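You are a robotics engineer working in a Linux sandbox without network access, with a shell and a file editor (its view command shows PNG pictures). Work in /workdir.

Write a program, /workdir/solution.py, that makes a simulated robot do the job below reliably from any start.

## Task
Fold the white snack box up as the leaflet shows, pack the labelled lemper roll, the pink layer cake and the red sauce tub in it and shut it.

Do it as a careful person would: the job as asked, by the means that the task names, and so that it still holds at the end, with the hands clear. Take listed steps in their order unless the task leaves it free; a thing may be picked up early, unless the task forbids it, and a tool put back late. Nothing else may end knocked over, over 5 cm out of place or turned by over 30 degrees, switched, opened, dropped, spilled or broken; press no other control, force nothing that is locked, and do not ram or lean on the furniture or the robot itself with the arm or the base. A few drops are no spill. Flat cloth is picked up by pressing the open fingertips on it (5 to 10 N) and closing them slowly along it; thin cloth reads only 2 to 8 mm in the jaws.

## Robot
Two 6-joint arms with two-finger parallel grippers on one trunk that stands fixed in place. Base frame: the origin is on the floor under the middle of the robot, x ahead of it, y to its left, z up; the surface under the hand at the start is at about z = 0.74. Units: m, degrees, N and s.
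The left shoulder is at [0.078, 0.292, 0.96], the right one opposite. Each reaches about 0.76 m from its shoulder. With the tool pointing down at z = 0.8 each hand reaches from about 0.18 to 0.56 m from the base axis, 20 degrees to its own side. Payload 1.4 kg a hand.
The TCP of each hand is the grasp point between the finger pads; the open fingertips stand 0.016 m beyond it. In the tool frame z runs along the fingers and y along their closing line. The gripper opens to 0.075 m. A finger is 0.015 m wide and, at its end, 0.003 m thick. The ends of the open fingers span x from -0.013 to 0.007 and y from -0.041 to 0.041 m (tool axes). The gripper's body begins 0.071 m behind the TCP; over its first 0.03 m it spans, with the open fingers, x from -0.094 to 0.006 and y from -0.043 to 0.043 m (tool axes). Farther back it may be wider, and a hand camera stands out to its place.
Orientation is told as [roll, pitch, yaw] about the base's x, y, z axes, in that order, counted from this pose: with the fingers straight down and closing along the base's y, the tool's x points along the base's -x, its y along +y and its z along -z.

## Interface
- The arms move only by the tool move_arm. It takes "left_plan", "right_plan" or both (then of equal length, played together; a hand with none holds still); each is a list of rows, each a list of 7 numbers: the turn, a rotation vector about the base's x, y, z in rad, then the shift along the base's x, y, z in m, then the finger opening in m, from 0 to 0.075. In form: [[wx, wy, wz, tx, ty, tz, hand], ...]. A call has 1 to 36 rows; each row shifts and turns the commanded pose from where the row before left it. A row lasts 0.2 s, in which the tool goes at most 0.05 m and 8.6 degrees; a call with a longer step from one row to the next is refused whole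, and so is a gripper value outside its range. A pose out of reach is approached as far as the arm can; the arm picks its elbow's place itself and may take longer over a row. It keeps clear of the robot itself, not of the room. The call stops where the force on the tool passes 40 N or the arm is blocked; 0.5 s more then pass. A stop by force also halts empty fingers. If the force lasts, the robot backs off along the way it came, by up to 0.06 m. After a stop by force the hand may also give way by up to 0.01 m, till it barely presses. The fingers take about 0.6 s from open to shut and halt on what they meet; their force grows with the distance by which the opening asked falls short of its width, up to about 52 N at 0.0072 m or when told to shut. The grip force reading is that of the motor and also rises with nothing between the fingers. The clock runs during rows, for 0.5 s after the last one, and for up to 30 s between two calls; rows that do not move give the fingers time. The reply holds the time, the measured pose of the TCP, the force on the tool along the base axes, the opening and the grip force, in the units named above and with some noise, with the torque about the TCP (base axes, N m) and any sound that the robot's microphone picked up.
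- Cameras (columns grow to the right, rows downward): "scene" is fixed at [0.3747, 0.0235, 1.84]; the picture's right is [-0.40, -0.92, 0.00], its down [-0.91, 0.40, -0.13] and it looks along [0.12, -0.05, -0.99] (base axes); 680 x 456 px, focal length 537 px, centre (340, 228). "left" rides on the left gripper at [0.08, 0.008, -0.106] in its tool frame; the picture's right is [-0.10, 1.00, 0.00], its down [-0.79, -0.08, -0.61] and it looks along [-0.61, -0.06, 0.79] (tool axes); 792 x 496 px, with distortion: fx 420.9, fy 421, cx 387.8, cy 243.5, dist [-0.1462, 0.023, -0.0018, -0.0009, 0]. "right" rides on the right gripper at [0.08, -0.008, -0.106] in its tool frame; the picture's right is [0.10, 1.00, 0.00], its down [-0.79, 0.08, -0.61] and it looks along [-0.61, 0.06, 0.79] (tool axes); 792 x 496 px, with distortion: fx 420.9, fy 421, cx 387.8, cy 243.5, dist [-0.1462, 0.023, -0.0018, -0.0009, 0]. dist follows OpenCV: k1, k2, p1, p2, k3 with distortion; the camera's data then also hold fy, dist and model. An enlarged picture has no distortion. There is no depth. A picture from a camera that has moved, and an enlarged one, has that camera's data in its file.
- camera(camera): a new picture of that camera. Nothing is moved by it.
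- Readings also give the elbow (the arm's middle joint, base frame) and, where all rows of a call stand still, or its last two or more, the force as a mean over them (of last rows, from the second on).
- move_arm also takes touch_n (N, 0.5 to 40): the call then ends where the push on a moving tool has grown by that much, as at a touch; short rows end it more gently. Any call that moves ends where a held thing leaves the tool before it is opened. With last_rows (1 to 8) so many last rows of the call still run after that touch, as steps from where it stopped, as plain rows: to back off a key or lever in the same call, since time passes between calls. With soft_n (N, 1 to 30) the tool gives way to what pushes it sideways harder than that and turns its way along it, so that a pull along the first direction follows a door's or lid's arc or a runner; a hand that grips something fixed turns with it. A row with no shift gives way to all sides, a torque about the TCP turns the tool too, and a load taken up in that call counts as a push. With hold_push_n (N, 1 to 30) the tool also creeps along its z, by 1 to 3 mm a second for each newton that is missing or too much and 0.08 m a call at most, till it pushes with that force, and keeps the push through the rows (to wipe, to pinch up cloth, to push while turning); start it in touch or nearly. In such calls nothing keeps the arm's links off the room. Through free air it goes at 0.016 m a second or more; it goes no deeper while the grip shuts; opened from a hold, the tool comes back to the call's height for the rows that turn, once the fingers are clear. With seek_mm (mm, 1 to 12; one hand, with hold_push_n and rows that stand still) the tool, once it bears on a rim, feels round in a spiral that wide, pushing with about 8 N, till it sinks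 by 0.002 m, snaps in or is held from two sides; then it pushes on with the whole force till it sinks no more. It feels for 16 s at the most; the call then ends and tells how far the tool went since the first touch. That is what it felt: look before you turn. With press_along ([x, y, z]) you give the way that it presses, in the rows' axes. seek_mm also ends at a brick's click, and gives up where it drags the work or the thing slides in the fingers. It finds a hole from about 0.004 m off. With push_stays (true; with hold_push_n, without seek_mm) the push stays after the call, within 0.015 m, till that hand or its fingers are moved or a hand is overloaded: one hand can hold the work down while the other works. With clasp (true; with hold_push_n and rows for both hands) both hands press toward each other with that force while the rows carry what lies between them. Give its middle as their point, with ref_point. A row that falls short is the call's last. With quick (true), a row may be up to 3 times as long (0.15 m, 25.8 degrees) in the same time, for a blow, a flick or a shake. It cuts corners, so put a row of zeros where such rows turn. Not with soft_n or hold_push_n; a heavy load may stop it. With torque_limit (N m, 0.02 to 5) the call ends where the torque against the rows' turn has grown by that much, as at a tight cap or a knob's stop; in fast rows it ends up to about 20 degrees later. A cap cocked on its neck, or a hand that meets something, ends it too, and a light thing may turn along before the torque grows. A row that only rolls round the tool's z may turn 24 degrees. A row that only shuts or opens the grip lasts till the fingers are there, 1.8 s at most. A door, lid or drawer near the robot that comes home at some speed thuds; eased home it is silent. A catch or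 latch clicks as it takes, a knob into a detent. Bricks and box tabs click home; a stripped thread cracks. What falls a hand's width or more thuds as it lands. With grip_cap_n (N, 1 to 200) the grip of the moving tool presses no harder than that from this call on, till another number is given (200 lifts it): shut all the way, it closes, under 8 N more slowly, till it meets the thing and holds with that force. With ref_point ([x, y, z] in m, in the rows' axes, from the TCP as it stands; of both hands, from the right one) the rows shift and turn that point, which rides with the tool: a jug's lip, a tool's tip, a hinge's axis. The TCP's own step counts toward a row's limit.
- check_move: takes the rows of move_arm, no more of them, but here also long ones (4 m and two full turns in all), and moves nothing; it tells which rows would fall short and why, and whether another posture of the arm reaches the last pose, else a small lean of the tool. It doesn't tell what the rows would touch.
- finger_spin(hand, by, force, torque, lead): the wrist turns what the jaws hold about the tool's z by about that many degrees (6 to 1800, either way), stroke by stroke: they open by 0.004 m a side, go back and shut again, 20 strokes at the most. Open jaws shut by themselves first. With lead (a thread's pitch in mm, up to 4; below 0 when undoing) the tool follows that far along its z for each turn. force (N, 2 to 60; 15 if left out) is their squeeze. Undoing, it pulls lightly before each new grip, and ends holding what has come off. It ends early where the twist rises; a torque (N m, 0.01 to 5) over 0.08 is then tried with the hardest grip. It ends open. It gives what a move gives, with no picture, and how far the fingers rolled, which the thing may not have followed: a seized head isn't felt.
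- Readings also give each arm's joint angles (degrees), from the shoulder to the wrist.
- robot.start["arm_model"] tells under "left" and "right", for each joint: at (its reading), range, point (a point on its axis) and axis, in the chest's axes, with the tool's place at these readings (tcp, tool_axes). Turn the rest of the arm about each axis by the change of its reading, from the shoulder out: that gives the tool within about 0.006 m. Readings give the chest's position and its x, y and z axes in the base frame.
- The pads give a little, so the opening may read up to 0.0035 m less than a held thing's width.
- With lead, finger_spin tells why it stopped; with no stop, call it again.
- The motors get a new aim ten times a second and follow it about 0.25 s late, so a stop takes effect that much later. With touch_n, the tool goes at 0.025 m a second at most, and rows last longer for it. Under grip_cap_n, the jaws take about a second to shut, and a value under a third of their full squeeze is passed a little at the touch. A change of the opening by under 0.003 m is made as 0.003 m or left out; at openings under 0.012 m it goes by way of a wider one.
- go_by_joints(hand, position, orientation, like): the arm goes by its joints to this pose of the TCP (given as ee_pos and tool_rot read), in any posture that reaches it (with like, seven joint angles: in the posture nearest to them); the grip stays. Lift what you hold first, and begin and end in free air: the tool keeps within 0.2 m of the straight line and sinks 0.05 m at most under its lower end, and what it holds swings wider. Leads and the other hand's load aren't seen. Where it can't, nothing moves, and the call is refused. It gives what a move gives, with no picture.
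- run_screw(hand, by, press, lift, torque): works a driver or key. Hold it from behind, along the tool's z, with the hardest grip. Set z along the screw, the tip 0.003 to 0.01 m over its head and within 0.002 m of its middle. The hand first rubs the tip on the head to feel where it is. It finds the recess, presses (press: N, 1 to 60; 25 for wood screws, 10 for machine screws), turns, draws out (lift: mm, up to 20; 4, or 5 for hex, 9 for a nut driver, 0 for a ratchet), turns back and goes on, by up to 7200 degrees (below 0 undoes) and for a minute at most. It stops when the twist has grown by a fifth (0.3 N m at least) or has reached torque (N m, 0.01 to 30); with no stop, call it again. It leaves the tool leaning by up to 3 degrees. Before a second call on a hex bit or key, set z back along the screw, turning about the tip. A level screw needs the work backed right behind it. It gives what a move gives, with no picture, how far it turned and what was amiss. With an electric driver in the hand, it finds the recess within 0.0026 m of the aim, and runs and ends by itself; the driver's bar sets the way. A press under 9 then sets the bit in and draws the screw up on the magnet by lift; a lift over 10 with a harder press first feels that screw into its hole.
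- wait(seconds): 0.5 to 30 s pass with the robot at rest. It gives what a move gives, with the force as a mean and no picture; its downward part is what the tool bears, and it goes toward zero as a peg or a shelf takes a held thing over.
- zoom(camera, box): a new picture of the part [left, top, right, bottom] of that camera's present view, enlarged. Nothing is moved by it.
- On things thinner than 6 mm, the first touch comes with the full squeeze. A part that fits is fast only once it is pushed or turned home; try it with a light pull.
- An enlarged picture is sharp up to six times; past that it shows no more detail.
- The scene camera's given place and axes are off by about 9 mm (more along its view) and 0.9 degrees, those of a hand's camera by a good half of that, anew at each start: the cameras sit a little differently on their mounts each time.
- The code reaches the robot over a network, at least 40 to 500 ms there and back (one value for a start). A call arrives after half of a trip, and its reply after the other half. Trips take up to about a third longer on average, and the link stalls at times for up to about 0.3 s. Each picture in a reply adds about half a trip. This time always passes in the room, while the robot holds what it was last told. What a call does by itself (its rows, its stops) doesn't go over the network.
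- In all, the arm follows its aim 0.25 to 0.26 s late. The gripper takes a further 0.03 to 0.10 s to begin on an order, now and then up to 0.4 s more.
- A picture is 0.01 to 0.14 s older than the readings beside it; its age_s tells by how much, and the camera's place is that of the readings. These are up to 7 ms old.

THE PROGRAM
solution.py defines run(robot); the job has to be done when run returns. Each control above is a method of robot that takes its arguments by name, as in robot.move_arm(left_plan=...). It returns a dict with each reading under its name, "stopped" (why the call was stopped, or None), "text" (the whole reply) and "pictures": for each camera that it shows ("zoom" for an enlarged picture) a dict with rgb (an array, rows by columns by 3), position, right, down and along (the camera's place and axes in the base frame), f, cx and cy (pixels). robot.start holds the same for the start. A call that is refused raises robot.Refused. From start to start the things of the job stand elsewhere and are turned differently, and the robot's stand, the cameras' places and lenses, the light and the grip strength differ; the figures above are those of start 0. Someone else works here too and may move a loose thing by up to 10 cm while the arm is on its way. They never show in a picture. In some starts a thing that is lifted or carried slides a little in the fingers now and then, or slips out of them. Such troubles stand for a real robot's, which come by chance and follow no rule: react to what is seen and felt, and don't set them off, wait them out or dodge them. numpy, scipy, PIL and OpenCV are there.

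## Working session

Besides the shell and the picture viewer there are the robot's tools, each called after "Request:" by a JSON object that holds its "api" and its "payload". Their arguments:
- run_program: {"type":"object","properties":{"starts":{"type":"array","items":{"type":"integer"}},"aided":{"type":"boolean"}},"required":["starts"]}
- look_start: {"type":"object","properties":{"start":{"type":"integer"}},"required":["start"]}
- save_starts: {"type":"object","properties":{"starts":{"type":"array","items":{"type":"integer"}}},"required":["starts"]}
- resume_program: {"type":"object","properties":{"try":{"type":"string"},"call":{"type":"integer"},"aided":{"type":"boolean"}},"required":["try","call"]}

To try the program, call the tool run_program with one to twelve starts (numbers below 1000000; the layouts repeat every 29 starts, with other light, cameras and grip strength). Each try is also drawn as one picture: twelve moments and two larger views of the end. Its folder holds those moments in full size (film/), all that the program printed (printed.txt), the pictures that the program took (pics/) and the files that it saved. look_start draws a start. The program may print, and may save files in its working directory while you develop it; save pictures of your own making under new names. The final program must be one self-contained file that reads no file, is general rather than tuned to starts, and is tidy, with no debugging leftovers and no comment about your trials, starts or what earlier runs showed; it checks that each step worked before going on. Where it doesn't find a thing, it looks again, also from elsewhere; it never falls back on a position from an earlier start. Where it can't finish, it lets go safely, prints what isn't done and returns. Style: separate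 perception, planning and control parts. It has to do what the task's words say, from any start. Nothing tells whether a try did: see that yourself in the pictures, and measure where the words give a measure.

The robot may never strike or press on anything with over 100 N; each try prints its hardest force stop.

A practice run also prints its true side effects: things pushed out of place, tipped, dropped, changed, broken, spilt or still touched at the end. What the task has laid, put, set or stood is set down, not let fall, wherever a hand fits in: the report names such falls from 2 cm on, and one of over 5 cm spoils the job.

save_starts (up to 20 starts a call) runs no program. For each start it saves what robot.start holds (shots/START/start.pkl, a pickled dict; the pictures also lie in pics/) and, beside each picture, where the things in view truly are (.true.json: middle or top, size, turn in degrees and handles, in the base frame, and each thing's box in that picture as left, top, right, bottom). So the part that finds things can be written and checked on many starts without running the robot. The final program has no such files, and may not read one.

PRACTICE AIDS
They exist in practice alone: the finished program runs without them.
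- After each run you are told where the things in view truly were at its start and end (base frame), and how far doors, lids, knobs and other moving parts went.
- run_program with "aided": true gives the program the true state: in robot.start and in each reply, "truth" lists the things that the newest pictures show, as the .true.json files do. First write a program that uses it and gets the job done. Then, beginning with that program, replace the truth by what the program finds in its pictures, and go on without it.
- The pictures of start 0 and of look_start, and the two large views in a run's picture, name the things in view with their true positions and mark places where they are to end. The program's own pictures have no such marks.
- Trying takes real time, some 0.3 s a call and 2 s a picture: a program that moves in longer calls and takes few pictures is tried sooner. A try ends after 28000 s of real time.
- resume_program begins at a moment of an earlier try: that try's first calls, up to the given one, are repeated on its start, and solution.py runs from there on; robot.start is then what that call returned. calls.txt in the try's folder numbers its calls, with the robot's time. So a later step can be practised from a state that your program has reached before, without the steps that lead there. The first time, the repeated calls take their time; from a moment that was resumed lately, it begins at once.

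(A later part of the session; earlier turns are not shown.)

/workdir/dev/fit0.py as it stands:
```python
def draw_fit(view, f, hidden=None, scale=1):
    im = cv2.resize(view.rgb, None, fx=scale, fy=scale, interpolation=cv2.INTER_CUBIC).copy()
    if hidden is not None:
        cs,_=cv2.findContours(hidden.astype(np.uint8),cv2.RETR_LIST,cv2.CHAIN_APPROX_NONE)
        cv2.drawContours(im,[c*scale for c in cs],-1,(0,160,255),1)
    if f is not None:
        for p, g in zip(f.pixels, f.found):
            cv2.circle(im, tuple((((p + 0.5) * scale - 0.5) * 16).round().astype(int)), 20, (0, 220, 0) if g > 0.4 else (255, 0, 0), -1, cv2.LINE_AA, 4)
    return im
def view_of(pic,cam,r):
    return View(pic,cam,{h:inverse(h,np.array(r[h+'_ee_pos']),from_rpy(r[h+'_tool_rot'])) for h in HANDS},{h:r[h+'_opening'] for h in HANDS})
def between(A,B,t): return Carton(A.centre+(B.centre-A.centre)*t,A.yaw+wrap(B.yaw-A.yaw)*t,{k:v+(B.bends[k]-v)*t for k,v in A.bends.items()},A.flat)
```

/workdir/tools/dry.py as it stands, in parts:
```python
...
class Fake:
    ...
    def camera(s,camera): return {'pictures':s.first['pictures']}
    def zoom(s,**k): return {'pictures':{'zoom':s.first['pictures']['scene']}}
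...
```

```bash
cd /workdir; cat src/e_control.py; cat dev/R.py
```

```text
# ----------------------------------------------------------------------------
# Control
# ----------------------------------------------------------------------------
class Stopped(Setback):
    """The robot ended a move early."""


class Arms:
    """Moves the soft arms: a force is made by commanding a pose beyond the one that the hand is to have."""

    def __init__(self, robot, estimate):
        self.robot, self.estimate, self.reading = robot, estimate, robot.start
        self.command, self.aim, self.clicks = {}, {}, 0
        self.adrift = set(HANDS)
        for hand in HANDS:
            self.anchor(hand, self.reading[hand + '_opening'])

    def joints(self, hand):
        return inverse(hand, np.array(self.reading[hand + '_ee_pos']), from_rpy(self.reading[hand + '_tool_rot']))

    def opening(self, hand):
        return self.reading[hand + '_opening']

    def grip_force(self, hand):
        return self.reading[hand + '_grip_force']

    def anchor(self, hand, opening):
        """Takes the pose of a hand that touches nothing as its command."""
        q = self.joints(hand)
        self.command[hand] = q
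        self.aim[hand] = aim_of(hand, q + self.estimate.joint_error(hand, q), opening)

    def spring_torques(self, hand):
        return JOINT_STIFFNESS * (self.command[hand] - self.joints(hand))

    def actual(self, hand):
        """The present aim with the place, axes and force that the hand truly has."""
        q, aim, torques = self.joints(hand), self.aim[hand], self.spring_torques(hand)
        p, R, joints, axes = arm_links(hand, q + self.estimate.joint_error(hand, q) - JOINT_GIVE * torques)
        point = p + R @ aim.offset
        trust = vec(1, 1, 1, 4, 4, 4)
        force = np.linalg.lstsq(np.cross(axes, point - joints) * trust[:, None], torques * trust, rcond=None)[0]
        return aim.but(point=point, axes=R, force=force)

    def lag(self, hand):
        """Where the hand truly is, as seen from its aim."""
        return self.actual(hand).point - self.aim[hand].point

    def command_for(self, hand, aim):
        """The joint angles to ask for; an aim just beyond the arm's range is approached as far as may be."""
        close = []
        for near in drawn_in(hand, aim):
            q = near.joints(hand)
            if q is not None:
                q = near.command(hand, q) - self.estimate.joint_error(hand, q)
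            if joint_margin(q) > 0:
                return q
            close += [q] if joint_margin(q) > -6 else []
        if not close:
            raise Setback('a pose is out of reach of the %s hand' % hand)
        return np.clip(close[0], JOINT_RANGE[:, 0] + 0.005, JOINT_RANGE[:, 1] - 0.005)

    def follow(self, paths, pace=0.012, **options):
        """Leads hands through their lists of aims in step, by at most `pace` metres of command a row."""
        count = max(len(path) for path in paths.values())
        stations = {hand: [self.aim[hand]] + path + path[-1:] * (count - len(path)) for hand, path in paths.items()}
        steps = {hand: [] for hand in paths}
        for i in range(count):
            ends = {hand: (steps[hand][-1][1] if steps[hand] else self.command[hand],
                           self.command_for(hand, stations[hand][i + 1])) for hand in paths}
            rows = max(self.rows_between(hand, *ends[hand], pace) for hand in paths)
            for hand in paths:
                a, b = stations[hand][i:i + 2]
                slack = ends[hand][0] - self.command_for(hand, a)
                for share in np.linspace(0, 1, rows + 1)[1:]:
                    aim = a.towards(b, share)
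                    steps[hand].append((aim, self.command_for(hand, aim) + slack * (1 - share)))
        self.play(steps, **options)

    def swing(self, paths, pace=0.04):
        """Takes hands through their lists of aims in free air, straight by the joints."""
        count = max(len(path) for path in paths.values())
        steps = {hand: [(self.aim[hand], self.command[hand])] for hand in paths}
        for i in range(count):
            aims = {hand: path[min(i, len(path) - 1)] for hand, path in paths.items()}
            ends = {hand: (steps[hand][-1][1], self.command_for(hand, aims[hand])) for hand in paths}
            rows = max(self.rows_between(hand, *ends[hand], pace) for hand in paths)
            for hand, (a, b) in ends.items():
                steps[hand] += [(aims[hand], a + (b - a) * share) for share in np.linspace(0, 1, rows + 1)[1:]]
        self.play({hand: way[1:] for hand, way in steps.items()})

    @staticmethod
    def rows_between(hand, a, b, pace):
        poses = [forward(hand, a + (b - a) * share) for share in np.linspace(0, 1, 7)]
        shift = max(np.linalg.norm(v[0] - u[0]) for u, v in zip(poses, poses[1:]))
        twist = max(np.linalg.norm(log_rot(v[1] @ u[1].T)) for u, v in zip(poses, poses[1:]))
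        return int(np.ceil(6 * max(shift / pace, np.degrees(twist) / min(7.0, 500 * pace), 0.01)))

    def play(self, steps, in_order=lambda: True, **options):
        """Sends lists of (aim, commanded joints) to the robot, a row each. Where something leaves the fingers, they go
        on if all is still `in_order`."""
        done, lapses = 0, 0
        while done < max(map(len, steps.values())):
            idle = {hand: [(self.aim[hand], self.command[hand])] * max(map(len, steps.values())) for hand in HANDS}
            ways = {hand: way[done:done + 36] for hand, way in steps.items()}
            plans = {hand + '_plan': self.rows(hand, way) for hand, way in ways.items()}
            stop = self.ask(self.robot.move_arm, **plans, **options)
            self.aim.update({hand: way[-1][0] for hand, way in ways.items()})
            if stop:
                if 'left the tool' not in stop or lapses > 5 or not in_order():
                    raise Stopped(stop)
                row = done + int(re.search(r'row (\d+)', stop).group(1)) - 1
                steps, done, lapses = self.rejoined({**idle, **steps}, row), 0, lapses + 1
                continue
            self.command.update({hand: way[-1][1] for hand, way in ways.items()})
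            if 'out of reach' in self.reading['text']:
                self.adrift.update(steps)
                raise Setback('a pose was out of reach')
            done += 36

    def rows(self, hand, way):
        poses = [forward(hand, q) for q in [self.command[hand]] + [q for _, q in way]]
        return [[float(v) for v in (*log_rot(b[1] @ a[1].T), *(b[0] - a[0]), aim.opening)]
                for a, b, (aim, _) in zip(poses, poses[1:], way)]

    def ask(self, control, **arguments):
        """Makes a call and tells why it was stopped, if it was. A stop makes both measured poses the commands."""
        try:
            self.reading = control(**arguments)
        except self.robot.Refused as refusal:
            raise Setback('the robot refused a move (%s)' % refusal)
        self.clicks += self.reading['text'].count('click')
        if self.reading['stopped']:
            self.command, self.adrift = {hand: self.joints(hand) for hand in HANDS}, set(HANDS)
        return self.reading['stopped']

    def wait(self, seconds):
        if self.ask(self.robot.wait, seconds=seconds):
            raise Stopped(self.reading['stopped'])

    def settle(self, hand):
        """Friction leaves a free hand short of its aim; asking for as much more brings it there."""
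        q, aim = self.joints(hand), self.aim[hand]
        position, axes = forward(hand, q + self.estimate.joint_error(hand, q))
        self.follow({hand: [aim.shifted(np.clip(aim.point - position - axes @ aim.offset, -0.005, 0.005))]})

    def escape(self, hand, opening):
        """Opens the fingers and lifts the hand straight up, wherever it is."""
        rows = [[0, 0, 0, 0, 0, rise, opening] for rise in [0] * 3 + [0.02] * 6]
        self.ask(self.robot.move_arm, **{hand + '_plan': rows})
        self.anchor(hand, opening)
        self.adrift.add(hand)

    def rejoined(self, steps, row):
        """The steps from a row on, after rows that lead there from the present commands."""
        count = max(self.rows_between(hand, self.command[hand], way[row][1], 0.02) for hand, way in steps.items())
        return {hand: [(way[row][0], self.command[hand] + (way[row][1] - self.command[hand]) * k / count)
                       for k in range(1, count)] + way[row:] for hand, way in steps.items()}

    def realign(self, hand):
        """A stop leaves the robot's command known only roughly; a move to an absolute pose in free air mends that."""
        if hand in self.adrift or np.linalg.norm(self.lag(hand)) > 0.025:
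            position, axes = forward(hand, self.command[hand])
            if self.ask(self.robot.go_by_joints, hand=hand, position=position.tolist(),
                        orientation=to_rpy(axes).tolist(),
                        like=self.reading[hand + '_joint angles']):
                raise Stopped(self.reading['stopped'])
            self.adrift.discard(hand)
"""step runner with logging for the whole pipeline"""
import pickle,sys,time,os,traceback,contextlib,glob
from H import *
SN={'lemper roll':'labelled lemper roll','layer cake':'pink layer cake','sauce tub':'red sauce tub'}
class Run:
    def __init__(s,robot,mark=None):
        if mark:
            m=pickle.load(open('/workdir/runs/'+mark+'.pkl','rb')); s.spy=Spy(robot,m['n'],m['start'],m['true'],m['box']); s.spy.things=m['things']; s.J=m['J']
            s.J.arms.robot=s.J.eyes.robot=s.spy
        else:
            s.spy=Spy(robot); s.J=Job(s.spy)
        s.A,s.E,s.I=s.J.arms,s.J.estimate,s.J.eyes; s.last=dict(s.spy.true); s.k=0; s.said={}; s.hook()
    def hook(s):
        s.J.note=s.note
        def refine(view,*a,**k):
            f=Eyes.refine(s.I,view,*a,**k); s.k+=1
            g=f or s.E.fit_carton(view,s.E.robot_cover(view),s.E.x,a[0] if a else NEAR_SEARCH)
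            print('[%d%s %s%s]'%(s.k,view.camera[0],g and '%.2f w%d'%(g.score,g.weight.sum()),'' if f else ' REJECTED'),end=''); Image.fromarray(draw_fit(view,g,s.E.robot_cover(view))).save('fit%02d.jpg'%s.k); return f
        s.I.refine=refine
    def mark(s,name):
        J=s.J; J.arms.robot=J.eyes.robot=None; del J.note,s.I.refine
        pickle.dump(dict(n=s.spy.n,start=s.spy.start,true=s.spy.true,box=s.spy.box,things=s.spy.things,J=J),open('%s.pkl'%name,'wb'))
        J.arms.robot=J.eyes.robot=s.spy; s.hook(); print('MARK',name,'call',s.spy.n,'t=%.0f'%getattr(s.spy,'time',0))
    def note(s,text):
        C=s.E.carton()
        if text.startswith('setback'): print('!!',' < '.join('%s:%d'%(x.name,x.lineno) for x in traceback.extract_tb(sys.exc_info()[2])[:0:-1]))
        if text.startswith('measured'):
            k=eval(text[9:text.rindex(' ')]) if '(' in text else text.split()[1]; v=text.split()[-1]; text='measured %s %s true %s'%(tag(k),v[:4],s.spy.angles(k))
        if not text.startswith(('snacks','seen','gripped','set down','trouble','has force')): Lab.note(s,text)
        else:
            print('#%d %s'%(s.spy.n,text),end='')
            for n,k in s.J.loose.items():
                t=s.spy.things.get(SN[n]); key=(tuple(k.foot),t and tuple(t['centre'])); same=s.said.get(n)==key; s.said[n]=key
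                if t and not same: print(' %s at %s err(%.0f,%.0f,%.0f) z%.0f tilt%s'%(n[-4:],(np.array(t['centre'][:2])*1e3).round().astype(int),*((k.foot-t['centre'])[:2]*1e3),0 if k.round else wrap(k.yaw-t['yaw'],180),(t['centre'][2]-TABLE-k.size[2]/2)*1e3,t.get('tilt')),end='')
            print(' open',[round(s.A.opening(h)*1e3,1) for h in HANDS])
        if text=='looked':
            bad=['%s %.0f/%.0f'%(tag(k),C.bends[k],v) for k,v in s.spy.true.items() if abs(C.bends[k]-v)>5 and k in s.spy.seen]
            if bad: print('      est/true',', '.join(bad))
def main(robot,last=99,mark=None):
    """mark='075/13': go on after step 13 of run 075 at this start"""
    with open('log.txt','w',buffering=1) as f, contextlib.redirect_stdout(f):
        R=Run(robot,mark and mark.replace('/','_start%s/'%os.getcwd().split('start')[-1])); first=int(mark.split('/')[1])+1 if mark else 0; res='ok'
        for i,(name,step) in list(enumerate(job_steps(R.J)))[first:last+1]:
            print('==',i,name)
            try: R.J.persist(step); R.mark(i)
            except Exception as e:
                print('!!',' < '.join('%s:%d'%(x.name,x.lineno) for x in traceback.extract_tb(e.__traceback__)[:1:-1]),repr(e)); res='FAILED in %d %s at call %d: %r'%(i,name,R.spy.n,e); R.I.view('scene'); R.note('failed'); break
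            if i==0: T=R.J.tabletop; print('side',R.J.bench.side); m=np.dstack([T.bare*90+(T.extent>0)*60,(T.extent>0)*100,T.covered*80]).astype(np.uint8); m[T.cells(T.fixtures)]=255; Image.fromarray(m[::-1,::-1]).save('map.png')
        R.I.view('scene'); print('END',res,'|',R.spy.angles())
    print(res,'| setbacks',open('log.txt').read().count('setback:'),'|',R.spy.angles(*[k for k in ('lid','flap') if k in R.spy.true]))
```

```bash
cd /workdir; cat > solution.py <<'E'
import json
def run(robot):
    r=robot.start
    print(r['text'][:1500])
    z=robot.zoom(camera='scene',box=[280,150,440,290])
    for t in z.get('truth',[]):
        print(json.dumps(t)[:1500])
    robot.camera(camera='left'); robot.camera(camera='right')
E
sed -n 1,60p dev/H.py | cut -c1-220
```

```text
"""harness for experiments on the simulator"""
import pickle,sys,time
from core import *
import core
from PIL import Image
np.set_printoptions(precision=1,suppress=True,linewidth=200)
exec(open('/workdir/dev/fit0.py').read())
SHORT={'front wall':'front','back wall':'back','lid':'lid','tuck flap':'flap'}
for w,s in (('right',1),('left',-1)):
    for a,b in (('front ear',)*2,('back ear',)*2,('outer wall','outer'),('wall top','rim'),('inner wall','inner'),('lid wing','wing')): SHORT[w+' '+a]=(b,s)
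def tag(k): return k if isinstance(k,str) else ''.join(w[0] for w in k[0].split())+'+-'[k[1]<0]
class Spy:
    def __init__(s,robot,n=0,start=None,true=None,box=None):
        s.r=robot; s.n=n; s.start=robot.start if start is None else start; s.true=true or {}; s.box=box; s.things={}; s.Refused=robot.Refused; s.log=[]; s.take(robot.start)
    def take(s,r):
        s.seen=set()
        for t in r.get('truth',()):
            if 'now' in t: s.true[SHORT[t['name'][16:]]]=t['now']; s.seen.add(SHORT[t['name'][16:]])
            elif t['name']=='white snack box': s.box=t
            else: s.things[t['name']]=t
    def __getattr__(s,name):
        def call(**k):
            s.n+=1; r=getattr(s.r,name)(**k); s.take(r)
            if 'left_ee_pos' in r:
                s.time=r['time_s']
                for l in r['text'].split('\n'):
                    if not l.startswith(('left_','right_','chest','time','stops so far','left joints','right joints')): print('  NOTE',s.n,l[:200])
            return r
        return call
    def angles(s,*keys): return ' '.join('%s=%.1f%s'%(tag(k),s.true[k],'' if k in s.seen else '?') for k in (keys or CREASES) if k in s.true and (keys or abs(s.true[k])>0.7))
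    def place(s): return 'box %s yaw %s tilt %s'%((np.array(s.box['centre'])*1e3).round().astype(int),s.box['yaw'],s.box['tilt']) if s.box else ''
class Lab:
    def __init__(s,robot,mark=None):
        if mark:
            m=pickle.load(open(f'/workdir/marks/{mark}.pkl','rb')); s.spy=Spy(robot,m['n'],m['start'],m['true'],m['box']); s.E=m['E']; vars(s.E).setdefault('flat','base'); s.extra=m['extra']
            s.J=Job(s.spy); s.A=s.J.arms; s.I=s.J.eyes; s.J.estimate=s.A.estimate=s.I.estimate=s.E; vars(s.A).update(m['A']); vars(s.J).update(m.get('J',{}))
        else:
            s.spy=Spy(robot); s.J=Job(s.spy); s.E=s.J.estimate; s.A=s.J.arms; s.I=s.J.eyes; s.extra={}
        s.k=0; s.keys=(); s.last={}; s.J.note=s.note
    def mark(s,name):
        pickle.dump(dict(n=s.spy.n,start=s.spy.start,true=s.spy.true,box=s.spy.box,E=s.E,extra=s.extra,J={k:v for k,v in vars(s.J).items() if k not in('robot','estimate','arms','eyes','note')},A={k:v for k,v in vars(s.A)
    def show(s,text='',*keys,hands=HANDS):
        C=s.E.carton(); out=''
        for h in hands:
            a=s.A.actual(h); out+=' %s %s F%s'%(h[0],C.local(a.point),a.force@C.axes)
        print('#%d %s%s | %s'%(s.spy.n,text,out,s.spy.angles(*keys)))
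    def note(s,text):
        ch=[k for k in CREASES if k in s.spy.true and abs(s.spy.true[k]-s.last.get(k,0))>0.6]; s.last.update({k:s.spy.true[k] for k in ch}); C=s.E.carton(); out=''
        for h in HANDS:
            a=s.A.actual(h); p=C.local(a.point)
            if np.abs(p).max()<260: out+=' %s(%d,%d,%d)F(%.0f,%.0f,%.0f)o%.0f'%(h[0],*p.round(),*(a.force@C.axes),s.A.opening(h)*1e3)
        b=s.spy.box; e='' if not b else ' box d(%.0f,%.0f,%.0f)%s'%(*C.local(np.array(b['centre']))[:2],wrap(b['yaw']-C.yaw),' tilt%d'%b['tilt'] if b['tilt'] else '')
        print('#%d %s%s%s | %s'%(s.spy.n,text,out,e,s.spy.angles(*ch) if ch else ''))
    def cheat(s,spread=0.7):
        for k,v in s.spy.true.items(): s.E.expect_bend(k,v,spread)
    def keep(s,view,fit=None):
        s.k+=1; Image.fromarray(draw_fit(view,fit,s.E.robot_cover(view))).save('fit%02d.png'%s.k)
    def report(s):
        C=s.E.carton(); print('   est',(C.centre[:2]*1e3),round(C.yaw,1),s.spy.place(),'|',' '.join('%s=%.1f'%(tag(k),v) for k,v in C.bends.items() if abs(v)>0.7))
    def expect(s,C):
```

Request:
{"api": "resume_program", "payload": {"try": "runs/109_start219", "call": 354, "aided": true}}

```text
start 219: the program ran to its end; ended at 662 s after 3 calls; force stops 1, the hardest at 40 N; side effects: sb box lid is still touched; sb box flap is still touched; picture: runs/110_start219/film.png
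truly, at the start (base frame, m): white snack box middle [0.476, -0.036, 0.741], turned 35.0 degrees; labelled lemper roll middle [0.491, 0.357, 0.757], turned 178.0 degrees; white snack box inside top [0.473, -0.033, 0.743], turned 35.0 degrees; pink layer cake middle [0.54, 0.252, 0.751], turned 40.0 degrees; red sauce tub middle [0.473, -0.343, 0.753], turned -113.0 degrees; white snack box left wall top middle [0.339, -0.131, 0.741], turned to -0.0 degrees (shut 90.0, open 0.0); white snack box left inner wall middle [0.31, -0.152, 0.741], turned to -0.0 degrees (shut 90.0, open 0.0); white snack box left outer wall middle [0.368, -0.111, 0.741], turned to -0.0 degrees (shut 90.0, open 0.0); white snack box left back ear middle [0.322, -0.03, 0.741], turned to 0.0 degrees (shut 90.0, open 0.0); white snack box tuck flap middle [0.318, 0.19, 0.741], turned to -0.0 degrees (shut 90.0, open 0.0); white snack box left front ear middle [0.428, -0.182, 0.741], turned to -0.0 degrees (shut 90.0, open 0.0); white snack box lid middle [0.369, 0.117, 0.741], turned to -0.0 degrees (shut 90.0, open 0.0); white snack box left lid wing middle [0.277, 0.054, 0.741], turned to 0.0 degrees (shut 90.0, open 0.0); white snack box back wall middle [0.422, 0.041, 0.741], turned to -0.0 degrees (shut 90.0, open 0.0); white snack box right lid wing middle [0.46, 0.181, 0.741], turned to 0.0 degrees (shut 90.0, open 0.0); white snack box front wall middle [0.529, -0.113, 0.741], turned to 0.0 degrees (shut 90.0, open 0.0)
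truly, at the end (base frame, m): white snack box middle [0.433, -0.007, 0.741], turned -91.0 degrees; labelled lemper roll middle [0.45, 0.015, 0.76], turned 178.0 degrees; white snack box inside top [0.437, -0.008, 0.743], turned -91.0 degrees; pink layer cake middle [0.415, 0.018, 0.754], turned -2.0 degrees; red sauce tub middle [0.433, -0.055, 0.756], turned 137.0 degrees; white snack box tuck flap middle [0.462, -0.008, 0.903], turned to 133.5 degrees (shut 90.0, open 0.0); white snack box lid middle [0.487, -0.009, 0.866], turned to 5.6 degrees (shut 90.0, open 0.0); white snack box left lid wing middle [0.465, 0.078, 0.864], turned to 91.3 degrees (shut 90.0, open 0.0); white snack box left wall top middle [0.435, 0.088, 0.807], turned to 88.3 degrees (shut 90.0, open 0.0); white snack box right lid wing middle [0.461, -0.098, 0.864], turned to 82.2 degrees (shut 90.0, open 0.0); white snack box back wall middle [0.494, -0.009, 0.774], turned to 90.8 degrees (shut 90.0, open 0.0); white snack box left inner wall middle [0.435, 0.084, 0.775], turned to 91.0 degrees (shut 90.0, open 0.0); white snack box left outer wall middle [0.435, 0.091, 0.774], turned to 89.6 degrees (shut 90.0, open 0.0); white snack box front wall middle [0.371, -0.006, 0.774], turned to 89.5 degrees (shut 90.0, open 0.0); white snack box right wall top middle [0.431, -0.103, 0.807], turned to 88.2 degrees (shut 90.0, open 0.0); white snack box right inner wall middle [0.431, -0.099, 0.775], turned to 91.2 degrees (shut 90.0, open 0.0)
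truly, parts that move: white snack box left wall top turns from 90 (shut) to 0 (open) degrees: -0 at the start, -0.1 to 91.1 on the way, 88.3 at the end; white snack box left inner wall turns from 90 (shut) to 0 (open) degrees: -0 at the start, -0 to 110.7 on the way, 91 at the end; white snack box left outer wall turns from 90 (shut) to 0 (open) degrees: -0 at the start, -0 to 90.4 on the way, 89.6 at the end; white snack box left back ear turns from 90 (shut) to 0 (open) degrees: 0 at the start, -1.4 to 117.4 on the way, 89.6 at the end; white snack box tuck flap turns from 90 (shut) to 0 (open) degrees: -0 at the start, -0 to 133.5 on the way, 133.5 at the end; white snack box left front ear turns from 90 (shut) to 0 (open) degrees: -0 at the start, -0 to 91.9 on the way, 89.5 at the end; white snack box lid turns from 90 (shut) to 0 (open) degrees: -0 at the start, -4.4 to 12.4 on the way, 5.6 at the end; white snack box left lid wing turns from 90 (shut) to 0 (open) degrees: 0 at the start, 0 to 172 on the way, 91.3 at the end
ilt": 0, "foot_top_z": [0.743, 0.765]}
{"name": "red sauce tub", "centre": [0.433, -0.055, 0.756], "size": [0.047, 0.047, 0.026], "yaw": 137.0, "tilt": 0, "foot_top_z": [0.743, 0.769]}
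{"name": "white snack box tuck flap", "centre": [0.462, -0.008, 0.903], "handles": [[0.448, -0.008, 0.887]], "moves": "turns", "axis": [-0.02, -1.0, 0.0], "pivot": [0.48, -0.009, 0.925], "now": 133.5, "shut_open": [90.0, 0.0]}
{"name": "white snack box lid", "centre": [0.487, -0.009, 0.866], "moves": "turns", "axis": [-0.02, -1.0, 0.0], "pivot": [0.494, -0.009, 0.806], "now": 5.6, "shut_open": [90.0, 0.0]}
{"name": "white snack box left lid wing", "centre": [0.465, 0.078, 0.864], "handles": [[0.44, 0.078, 0.874]], "moves": "turns", "axis": [-0.11, 0.0, 0.99], "pivot": [0.489, 0.078, 0.864], "now": 91.3, "shut_open": [90.0, 0.0]}
{"name": "white snack box left wall top", "centre": [0.435, 0.088, 0.807], "moves": "turns", "axis": [1.0, -0.02, 0.0], "pivot": [0.435, 0.091, 0.807], "now": 88.3, "shut_open": [90.0, 0.0]}
{"name": "white snack box right lid wing", "centre": [0.461, -0.098, 0.864], "handles": [[0.436, -0.101, 0.874]], "moves": "turns", "axis": [0.11, 0.0, -0.99], "pivot": [0.485, -0.096, 0.864], "now": 82.2, "shut_open": [90.0, 0.0]}
{"name": "white snack box back wall", "centre": [0.494, -0.009, 0.774], "moves": "turns", "axis": [-0.02, -1.0, 0.0], "pivot": [0.495, -0.009, 0.741], "now": 90.8, "shut_open": [90.0, 0.0]}
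{"name": "white snack box left back ear", "centre": [0.469, 0.087, 0.772], "handles": [[0.447, 0.088, 0.768]], "moves": "turns", "axis": [-0.01, 0.0, 1.0], "pivot": [0.496, 0.086, 0.775], "now": 89.6, "shut_open": [90.0, 0.0]}
{"name": "white snack box left inner wall", "centre": [0.435, 0.084, 0.775], "handles": [[0.435, 0.083, 0.75]], "moves": "turns", "axis": [1.0, -0.02, 0.0], "pivot": [0.435, 0.084, 0.807], "now": 91.0, "shut_open": [90.0, 0.0]}
{"name": "white snack box left outer wall", "centre": [0.435, 0.091, 0.774], "moves": "turns", "axis": [1.0, -0.02, 0.0], "pivot": [0.435, 0.091, 0.741], "now": 89.6, "shut_open": [90.0, 0.0]}
{"name": "white snack box left front ear", "centre": [0.401, 0.088, 0.773], "handles": [[0.423, 0.088, 0.769]], "moves": "turns", "axis": [0.01, 0.0, -1.0], "pivot": [0.374, 0.089, 0.775], "now": 89.5, "shut_open": [90.0, 0.0]}
{"name": "white snack box front wall", "centre": [0.371, -0.006, 0.774], "moves": "turns", "axis": [0.02, 1.0, 0.0], "pivot": [0.372, -0.006, 0.741], "now": 89.5, "shut_open": [90.0, 0.0]}
```

```bash
cd /workdir; cat > solution.py <<'E'
import json
def run(robot):
    r=robot.start
    print({k:r[k] for k in ('left_ee_pos','left_opening','left_contact_force')})
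    z=robot.zoom(camera='scene',box=[280,160,430,280])
    for t in z.get('truth',[]):
        if any(k in t['name'] for k in ('lid','flap')) or t['name']=='white snack box': print(t['name'],t['centre'],t.get('now'),t.get('tilt'),t.get('yaw'))
    robot.camera(camera='left'); robot.camera(camera='right')
E
```

```text
(no output)
```

Request:
{"api": "resume_program", "payload": {"try": "runs/109_start219", "call": 355, "aided": true}}

```text
start 219: the program ran to its end; ended at 664 s after 3 calls; force stops 0; side effects: sb box lid is still touched; sb box flap is still touched; picture: runs/111_start219/film.png
truly, at the start (base frame, m): white snack box middle [0.476, -0.036, 0.741], turned 35.0 degrees; labelled lemper roll middle [0.491, 0.357, 0.757], turned 178.0 degrees; white snack box inside top [0.473, -0.033, 0.743], turned 35.0 degrees; pink layer cake middle [0.54, 0.252, 0.751], turned 40.0 degrees; red sauce tub middle [0.473, -0.343, 0.753], turned -113.0 degrees; white snack box left wall top middle [0.339, -0.131, 0.741], turned to -0.0 degrees (shut 90.0, open 0.0); white snack box left inner wall middle [0.31, -0.152, 0.741], turned to -0.0 degrees (shut 90.0, open 0.0); white snack box left outer wall middle [0.368, -0.111, 0.741], turned to -0.0 degrees (shut 90.0, open 0.0); white snack box left back ear middle [0.322, -0.03, 0.741], turned to 0.0 degrees (shut 90.0, open 0.0); white snack box tuck flap middle [0.318, 0.19, 0.741], turned to -0.0 degrees (shut 90.0, open 0.0); white snack box left front ear middle [0.428, -0.182, 0.741], turned to -0.0 degrees (shut 90.0, open 0.0); white snack box lid middle [0.369, 0.117, 0.741], turned to -0.0 degrees (shut 90.0, open 0.0); white snack box left lid wing middle [0.277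, 0.054, 0.741], turned to 0.0 degrees (shut 90.0, open 0.0); white snack box back wall middle [0.422, 0.041, 0.741], turned to -0.0 degrees (shut 90.0, open 0.0); white snack box right lid wing middle [0.46, 0.181, 0.741], turned to 0.0 degrees (shut 90.0, open 0.0); white snack box front wall middle [0.529, -0.113, 0.741], turned to 0.0 degrees (shut 90.0, open 0.0)
truly, at the end (base frame, m): white snack box middle [0.425, -0.01, 0.741], turned -92.0 degrees; labelled lemper roll middle [0.442, 0.014, 0.76], turned 178.0 degrees; white snack box inside top [0.429, -0.01, 0.743], turned -92.0 degrees; pink layer cake middle [0.407, 0.016, 0.754], turned -2.0 degrees; red sauce tub middle [0.424, -0.058, 0.756], turned 136.0 degrees; white snack box tuck flap middle [0.424, -0.01, 0.885], turned to 140.3 degrees (shut 90.0, open 0.0); white snack box lid middle [0.458, -0.011, 0.86], turned to 25.8 degrees (shut 90.0, open 0.0); white snack box left lid wing middle [0.438, 0.076, 0.85], turned to 91.3 degrees (shut 90.0, open 0.0); white snack box left wall top middle [0.428, 0.086, 0.807], turned to 88.3 degrees (shut 90.0, open 0.0); white snack box left inner wall middle [0.427, 0.082, 0.775], turned to 91.0 degrees (shut 90.0, open 0.0); white snack box left outer wall middle [0.428, 0.089, 0.774], turned to 89.6 degrees (shut 90.0, open 0.0); white snack box right lid wing middle [0.434, -0.1, 0.85], turned to 83.2 degrees (shut 90.0, open 0.0); white snack box back wall middle [0.486, -0.011, 0.774], turned to 91.2 degrees (shut 90.0, open 0.0); white snack box front wall middle [0.363, -0.008, 0.774], turned to 89.5 degrees (shut 90.0, open 0.0); white snack box left front ear middle [0.393, 0.086, 0.773], turned to 89.5 degrees (shut 90.0, open 0.0); white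 snack box right wall top middle [0.422, -0.105, 0.807], turned to 88.2 degrees (shut 90.0, open 0.0)
truly, parts that move: white snack box left wall top turns from 90 (shut) to 0 (open) degrees: -0 at the start, -0 to 88.3 on the way, 88.3 at the end; white snack box left inner wall turns from 90 (shut) to 0 (open) degrees: -0 at the start, -0 to 91 on the way, 91 at the end; white snack box left outer wall turns from 90 (shut) to 0 (open) degrees: -0 at the start, -0 to 89.6 on the way, 89.6 at the end; white snack box left back ear turns from 90 (shut) to 0 (open) degrees: 0 at the start, 0 to 0 on the way, 0 at the end; white snack box tuck flap turns from 90 (shut) to 0 (open) degrees: -0 at the start, -0 to 140.9 on the way, 140.3 at the end; white snack box left front ear turns from 90 (shut) to 0 (open) degrees: -0 at the start, -0 to 89.5 on the way, 89.5 at the end; white snack box lid turns from 90 (shut) to 0 (open) degrees: -0 at the start, -0 to 25.8 on the way, 25.8 at the end; white snack box left lid wing turns from 90 (shut) to 0 (open) degrees: 0 at the start, 0 to 91.3 on the way, 91.3 at the end
{'left_ee_pos': [0.4247, 0.0207, 0.8846], 'left_opening': 0.037, 'left_contact_force': [2.3, 1.0, 5.1]}
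white snack box [0.425, -0.01, 0.741] None 0 -92.0
white snack box tuck flap [0.425, -0.01, 0.885] 140.7 None None
white snack box lid [0.458, -0.011, 0.86] 25.3 None None
white snack box left lid wing [0.439, 0.076, 0.85] 91.3 None None
white snack box right lid wing [0.434, -0.1, 0.85] 82.7 None None
```

```bash
cd /workdir; cp /tmp/solution109.py solution.py; for f in runs/10[3-8]_start*/log.txt; do l=$(grep '^END' $f | grep -o 'w[+-]=[0-9.?]*' | tr '\n' ' '); [ -n "$l" ] && echo "$f $l"; done | head -50; grep -h -i "wing" runs/107_start200/log.txt | head -20; tail -32 runs/107_start200/log.txt | cut -c1-220
```

```text
runs/103_start104/log.txt w+=92.8 w-=92.8 
runs/103_start105/log.txt w+=91.4 w-=91.6 
runs/103_start114/log.txt w+=89.1 w-=90.5 
runs/103_start115/log.txt w+=92.1 w-=92.2 
runs/103_start121/log.txt w+=91.5 w-=91.3 
runs/103_start148/log.txt w+=92.3 w-=92.3 
runs/103_start169/log.txt w+=89.9 w-=90.4 
runs/103_start89/log.txt w+=91.6 w-=91.8 
runs/103_start94/log.txt w+=92.8 w-=92.1 
runs/103_start98/log.txt w+=90.0 w-=91.0 
runs/105_start113/log.txt w+=91.7 w-=92.3 
runs/105_start114/log.txt w+=91.8 w-=90.2 
runs/105_start169/log.txt w+=91.6 w-=90.5 
runs/105_start177/log.txt w+=93.1 w-=92.2 
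runs/105_start178/log.txt w+=91.5 w-=92.0 
runs/105_start179/log.txt w+=90.7 w-=90.3 
runs/105_start185/log.txt w+=91.8 w-=91.1 
runs/105_start191/log.txt w+=92.5 w-=91.3 
runs/105_start20/log.txt w+=91.5 w-=89.5 
runs/105_start37/log.txt w+=93.2 w-=91.6 
runs/105_start42/log.txt w+=93.1 w-=89.8 
runs/105_start97/log.txt w+=91.3 w-=89.9 
runs/108_start20/log.txt w+=1.3? w-=1.2? 
runs/108_start37/log.txt w+=1.4? 
runs/108_start42/log.txt w-=1.4? 
runs/108_start97/log.txt w-=1.3? grep: runs/107_start200/log.txt: No such file or directory
tail: cannot open 'runs/107_start200/log.txt' for reading: No such file or directory
```

```bash
cd /workdir; sed -n 312,349p runs/109_start219/calls.txt | awk '{printf "%s %s %s | ", $1,$2,$4}'; echo; ls runs/109_start219/pics | grep png | sed -n '/^3[4-9]/p' | tr '\n' ' '; cat > solution.py <<'E'
import json
def run(robot):
    r=robot.start
    print({k:r[k] for k in ('right_ee_pos','right_opening','right_contact_force')})
    z=robot.zoom(camera='scene',box=[280,160,430,280])
    for t in z.get('truth',[]):
        if any(k in t['name'] for k in ('lid','flap')) or t['name']=='white snack box': print(t['name'],t['centre'],t.get('now'),t.get('tilt'),t.get('yaw'))
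E
```

```text
312 546.2 zoom | 313 548.7 move_arm | 314 549.5 move_arm | 315 551.7 move_arm | 316 556.1 move_arm | 317 556.2 zoom | 318 556.4 zoom | 319 556.7 zoom | 320 556.9 zoom | 321 560.3 move_arm | 322 560.4 zoom | 323 561.9 move_arm | 324 563.7 move_arm | 325 565.9 move_arm | 326 566.0 zoom | 327 570.0 move_arm | 328 571.2 move_arm | 329 574.5 move_arm | 330 577.9 move_arm | 331 583.2 move_arm | 332 586.6 move_arm | 333 586.7 zoom | 334 595.1 move_arm | 335 596.7 move_arm | 336 602.1 move_arm | 337 605.3 move_arm | 338 608.3 move_arm | 339 615.5 move_arm | 340 617.0 move_arm | 341 619.8 move_arm | 342 622.8 move_arm | 343 622.9 zoom | 344 630.5 move_arm | 345 636.0 move_arm | 346 639.0 move_arm | 347 642.0 move_arm | 348 642.1 zoom | 349 649.1 move_arm | 
340_zoom.png 343_right.png 345_right.png 350_zoom.png 352_zoom.png 358_zoom.png 359_zoom.png 360_zoom.png 361_zoom.png 363_zoom.png 367_zoom.png 375_zoom.png 386_zoom.png 391_zoom.png 393_left.png 
```

Request:
{"api": "resume_program", "payload": {"try": "runs/109_start219", "call": 338, "aided": true}}

```text
start 219: the program ran to its end; ended at 608 s after 1 calls; force stops 1, the hardest at 40 N; side effects: sb box left side is still touched; sb box left inner is still touched; picture: runs/112_start219/film.png
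truly, at the start (base frame, m): white snack box middle [0.476, -0.036, 0.741], turned 35.0 degrees; labelled lemper roll middle [0.491, 0.357, 0.757], turned 178.0 degrees; white snack box inside top [0.473, -0.033, 0.743], turned 35.0 degrees; pink layer cake middle [0.54, 0.252, 0.751], turned 40.0 degrees; red sauce tub middle [0.473, -0.343, 0.753], turned -113.0 degrees; white snack box left wall top middle [0.339, -0.131, 0.741], turned to -0.0 degrees (shut 90.0, open 0.0); white snack box left inner wall middle [0.31, -0.152, 0.741], turned to -0.0 degrees (shut 90.0, open 0.0); white snack box left outer wall middle [0.368, -0.111, 0.741], turned to -0.0 degrees (shut 90.0, open 0.0); white snack box left back ear middle [0.322, -0.03, 0.741], turned to 0.0 degrees (shut 90.0, open 0.0); white snack box tuck flap middle [0.318, 0.19, 0.741], turned to -0.0 degrees (shut 90.0, open 0.0); white snack box left front ear middle [0.428, -0.182, 0.741], turned to -0.0 degrees (shut 90.0, open 0.0); white snack box lid middle [0.369, 0.117, 0.741], turned to -0.0 degrees (shut 90.0, open 0.0); white snack box left lid wing middle [0.277, 0.054, 0.741], turned to 0.0 degrees (shut 90.0, open 0.0); white snack box back wall middle [0.422, 0.041, 0.741], turned to -0.0 degrees (shut 90.0, open 0.0); white snack box right lid wing middle [0.46, 0.181, 0.741], turned to 0.0 degrees (shut 90.0, open 0.0); white snack box front wall middle [0.529, -0.113, 0.741], turned to 0.0 degrees (shut 90.0, open 0.0)
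truly, at the end (base frame, m): white snack box middle [0.433, -0.007, 0.741], turned -91.0 degrees; labelled lemper roll middle [0.45, 0.016, 0.76], turned 178.0 degrees; white snack box inside top [0.437, -0.007, 0.743], turned -91.0 degrees; pink layer cake middle [0.414, 0.018, 0.754], turned -2.0 degrees; red sauce tub middle [0.433, -0.055, 0.756], turned 137.0 degrees; white snack box left wall top middle [0.434, 0.088, 0.807], turned to 89.5 degrees (shut 90.0, open 0.0); white snack box left front ear middle [0.4, 0.088, 0.773], turned to 89.6 degrees (shut 90.0, open 0.0); white snack box left inner wall middle [0.434, 0.085, 0.775], turned to 90.9 degrees (shut 90.0, open 0.0); white snack box left outer wall middle [0.435, 0.091, 0.774], turned to 89.8 degrees (shut 90.0, open 0.0); white snack box left back ear middle [0.469, 0.087, 0.773], turned to 89.6 degrees (shut 90.0, open 0.0); white snack box right lid wing middle [0.471, -0.098, 0.868], turned to 82.2 degrees (shut 90.0, open 0.0); white snack box front wall middle [0.371, -0.006, 0.774], turned to 89.4 degrees (shut 90.0, open 0.0); white snack box left lid wing middle [0.498, 0.103, 0.867], turned to 1.4 degrees (shut 90.0, open 0.0); white snack box right wall top middle [0.431, -0.102, 0.807], turned to 89.3 degrees (shut 90.0, open 0.0); white snack box back wall middle [0.495, -0.008, 0.774], turned to 89.4 degrees (shut 90.0, open 0.0); white snack box right back ear middle [0.465, -0.103, 0.773], turned to 89.5 degrees (shut 90.0, open 0.0)
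truly, parts that move: white snack box left wall top turns from 90 (shut) to 0 (open) degrees: -0 at the start, -0.1 to 91.1 on the way, 89.5 at the end; white snack box left inner wall turns from 90 (shut) to 0 (open) degrees: -0 at the start, -0 to 110.7 on the way, 90.9 at the end; white snack box left outer wall turns from 90 (shut) to 0 (open) degrees: -0 at the start, -0 to 90.4 on the way, 89.8 at the end; white snack box left back ear turns from 90 (shut) to 0 (open) degrees: 0 at the start, -1.4 to 117.4 on the way, 89.6 at the end; white snack box tuck flap turns from 90 (shut) to 0 (open) degrees: -0 at the start, -0 to 113.5 on the way, 61.2 at the end; white snack box left front ear turns from 90 (shut) to 0 (open) degrees: -0 at the start, -0 to 91.9 on the way, 89.6 at the end; white snack box lid turns from 90 (shut) to 0 (open) degrees: -0 at the start, -3.7 to 12.4 on the way, 1 at the end; white snack box left lid wing turns from 90 (shut) to 0 (open) degrees: 0 at the start, 0 to 1.5 on the way, 1.4 at the end
{'right_ee_pos': [0.4817, -0.1617, 0.9001], 'right_opening': 0.0645, 'right_contact_force': [-0.1, -0.7, 0.1]}
white snack box [0.433, -0.007, 0.741] None 0 -91.0
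white snack box right lid wing [0.471, -0.098, 0.868] 82.2 None None
white snack box left lid wing [0.498, 0.103, 0.867] 1.4 None None
```

Request:
{"api": "resume_program", "payload": {"try": "runs/109_start219", "call": 337, "aided": true}}

```text
start 219: the program ran to its end; ended at 605 s after 1 calls; force stops 1, the hardest at 40 N; side effects: sb box lid is still touched; sb box right dust is still touched; sb box left side is still touched; sb box left inner is still touched; picture: runs/113_start219/film.png
truly, at the start (base frame, m): white snack box middle [0.476, -0.036, 0.741], turned 35.0 degrees; labelled lemper roll middle [0.491, 0.357, 0.757], turned 178.0 degrees; white snack box inside top [0.473, -0.033, 0.743], turned 35.0 degrees; pink layer cake middle [0.54, 0.252, 0.751], turned 40.0 degrees; red sauce tub middle [0.473, -0.343, 0.753], turned -113.0 degrees; white snack box left wall top middle [0.339, -0.131, 0.741], turned to -0.0 degrees (shut 90.0, open 0.0); white snack box left inner wall middle [0.31, -0.152, 0.741], turned to -0.0 degrees (shut 90.0, open 0.0); white snack box left outer wall middle [0.368, -0.111, 0.741], turned to -0.0 degrees (shut 90.0, open 0.0); white snack box left back ear middle [0.322, -0.03, 0.741], turned to 0.0 degrees (shut 90.0, open 0.0); white snack box tuck flap middle [0.318, 0.19, 0.741], turned to -0.0 degrees (shut 90.0, open 0.0); white snack box left front ear middle [0.428, -0.182, 0.741], turned to -0.0 degrees (shut 90.0, open 0.0); white snack box lid middle [0.369, 0.117, 0.741], turned to -0.0 degrees (shut 90.0, open 0.0); white snack box left lid wing middle [0.277, 0.054, 0.741], turned to 0.0 degrees (shut 90.0, open 0.0); white snack box back wall middle [0.422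, 0.041, 0.741], turned to -0.0 degrees (shut 90.0, open 0.0); white snack box right lid wing middle [0.46, 0.181, 0.741], turned to 0.0 degrees (shut 90.0, open 0.0); white snack box front wall middle [0.529, -0.113, 0.741], turned to 0.0 degrees (shut 90.0, open 0.0)
truly, at the end (base frame, m): white snack box middle [0.433, -0.007, 0.742], turned -91.0 degrees; labelled lemper roll middle [0.45, 0.016, 0.76], turned 178.0 degrees; white snack box inside top [0.437, -0.007, 0.743], turned -91.0 degrees; pink layer cake middle [0.414, 0.018, 0.754], turned -2.0 degrees; red sauce tub middle [0.433, -0.055, 0.756], turned 137.0 degrees; white snack box right lid wing middle [0.488, -0.071, 0.867], turned to 172.0 degrees (shut 90.0, open 0.0); white snack box left wall top middle [0.434, 0.088, 0.807], turned to 89.5 degrees (shut 90.0, open 0.0); white snack box left front ear middle [0.4, 0.088, 0.773], turned to 89.6 degrees (shut 90.0, open 0.0); white snack box left inner wall middle [0.434, 0.085, 0.775], turned to 90.9 degrees (shut 90.0, open 0.0); white snack box left outer wall middle [0.435, 0.091, 0.774], turned to 89.9 degrees (shut 90.0, open 0.0); white snack box left back ear middle [0.468, 0.087, 0.773], turned to 89.6 degrees (shut 90.0, open 0.0); white snack box lid middle [0.492, -0.008, 0.867], turned to 1.0 degrees (shut 90.0, open 0.0); white snack box right wall top middle [0.431, -0.102, 0.807], turned to 89.3 degrees (shut 90.0, open 0.0); white snack box tuck flap middle [0.465, -0.008, 0.94], turned to 61.2 degrees (shut 90.0, open 0.0); white snack box right back ear middle [0.465, -0.103, 0.773], turned to 89.5 degrees (shut 90.0, open 0.0); white snack box front wall middle [0.371, -0.006, 0.774], turned to 89.4 degrees (shut 90.0,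 open 0.0)
truly, parts that move: white snack box left wall top turns from 90 (shut) to 0 (open) degrees: -0 at the start, -0.1 to 91.1 on the way, 89.5 at the end; white snack box left inner wall turns from 90 (shut) to 0 (open) degrees: -0 at the start, -0 to 110.7 on the way, 90.9 at the end; white snack box left outer wall turns from 90 (shut) to 0 (open) degrees: -0 at the start, -0 to 90.4 on the way, 89.9 at the end; white snack box left back ear turns from 90 (shut) to 0 (open) degrees: 0 at the start, -1.4 to 117.4 on the way, 89.6 at the end; white snack box tuck flap turns from 90 (shut) to 0 (open) degrees: -0 at the start, -0 to 113.5 on the way, 61.2 at the end; white snack box left front ear turns from 90 (shut) to 0 (open) degrees: -0 at the start, -0 to 91.9 on the way, 89.6 at the end; white snack box lid turns from 90 (shut) to 0 (open) degrees: -0 at the start, -3.7 to 12.4 on the way, 1 at the end; white snack box left lid wing turns from 90 (shut) to 0 (open) degrees: 0 at the start, 0 to 1.5 on the way, 1.4 at the end
{'right_ee_pos': [0.4955, -0.077, 0.8674], 'right_opening': 0.0069, 'right_contact_force': [-3.4, -2.4, 1.0]}
white snack box [0.433, -0.007, 0.742] None 0 -91.0
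white snack box right lid wing [0.488, -0.071, 0.867] 172.0 None None
white snack box lid [0.492, -0.008, 0.867] 1.0 None None
white snack box tuck flap [0.465, -0.008, 0.94] 61.2 None None
```

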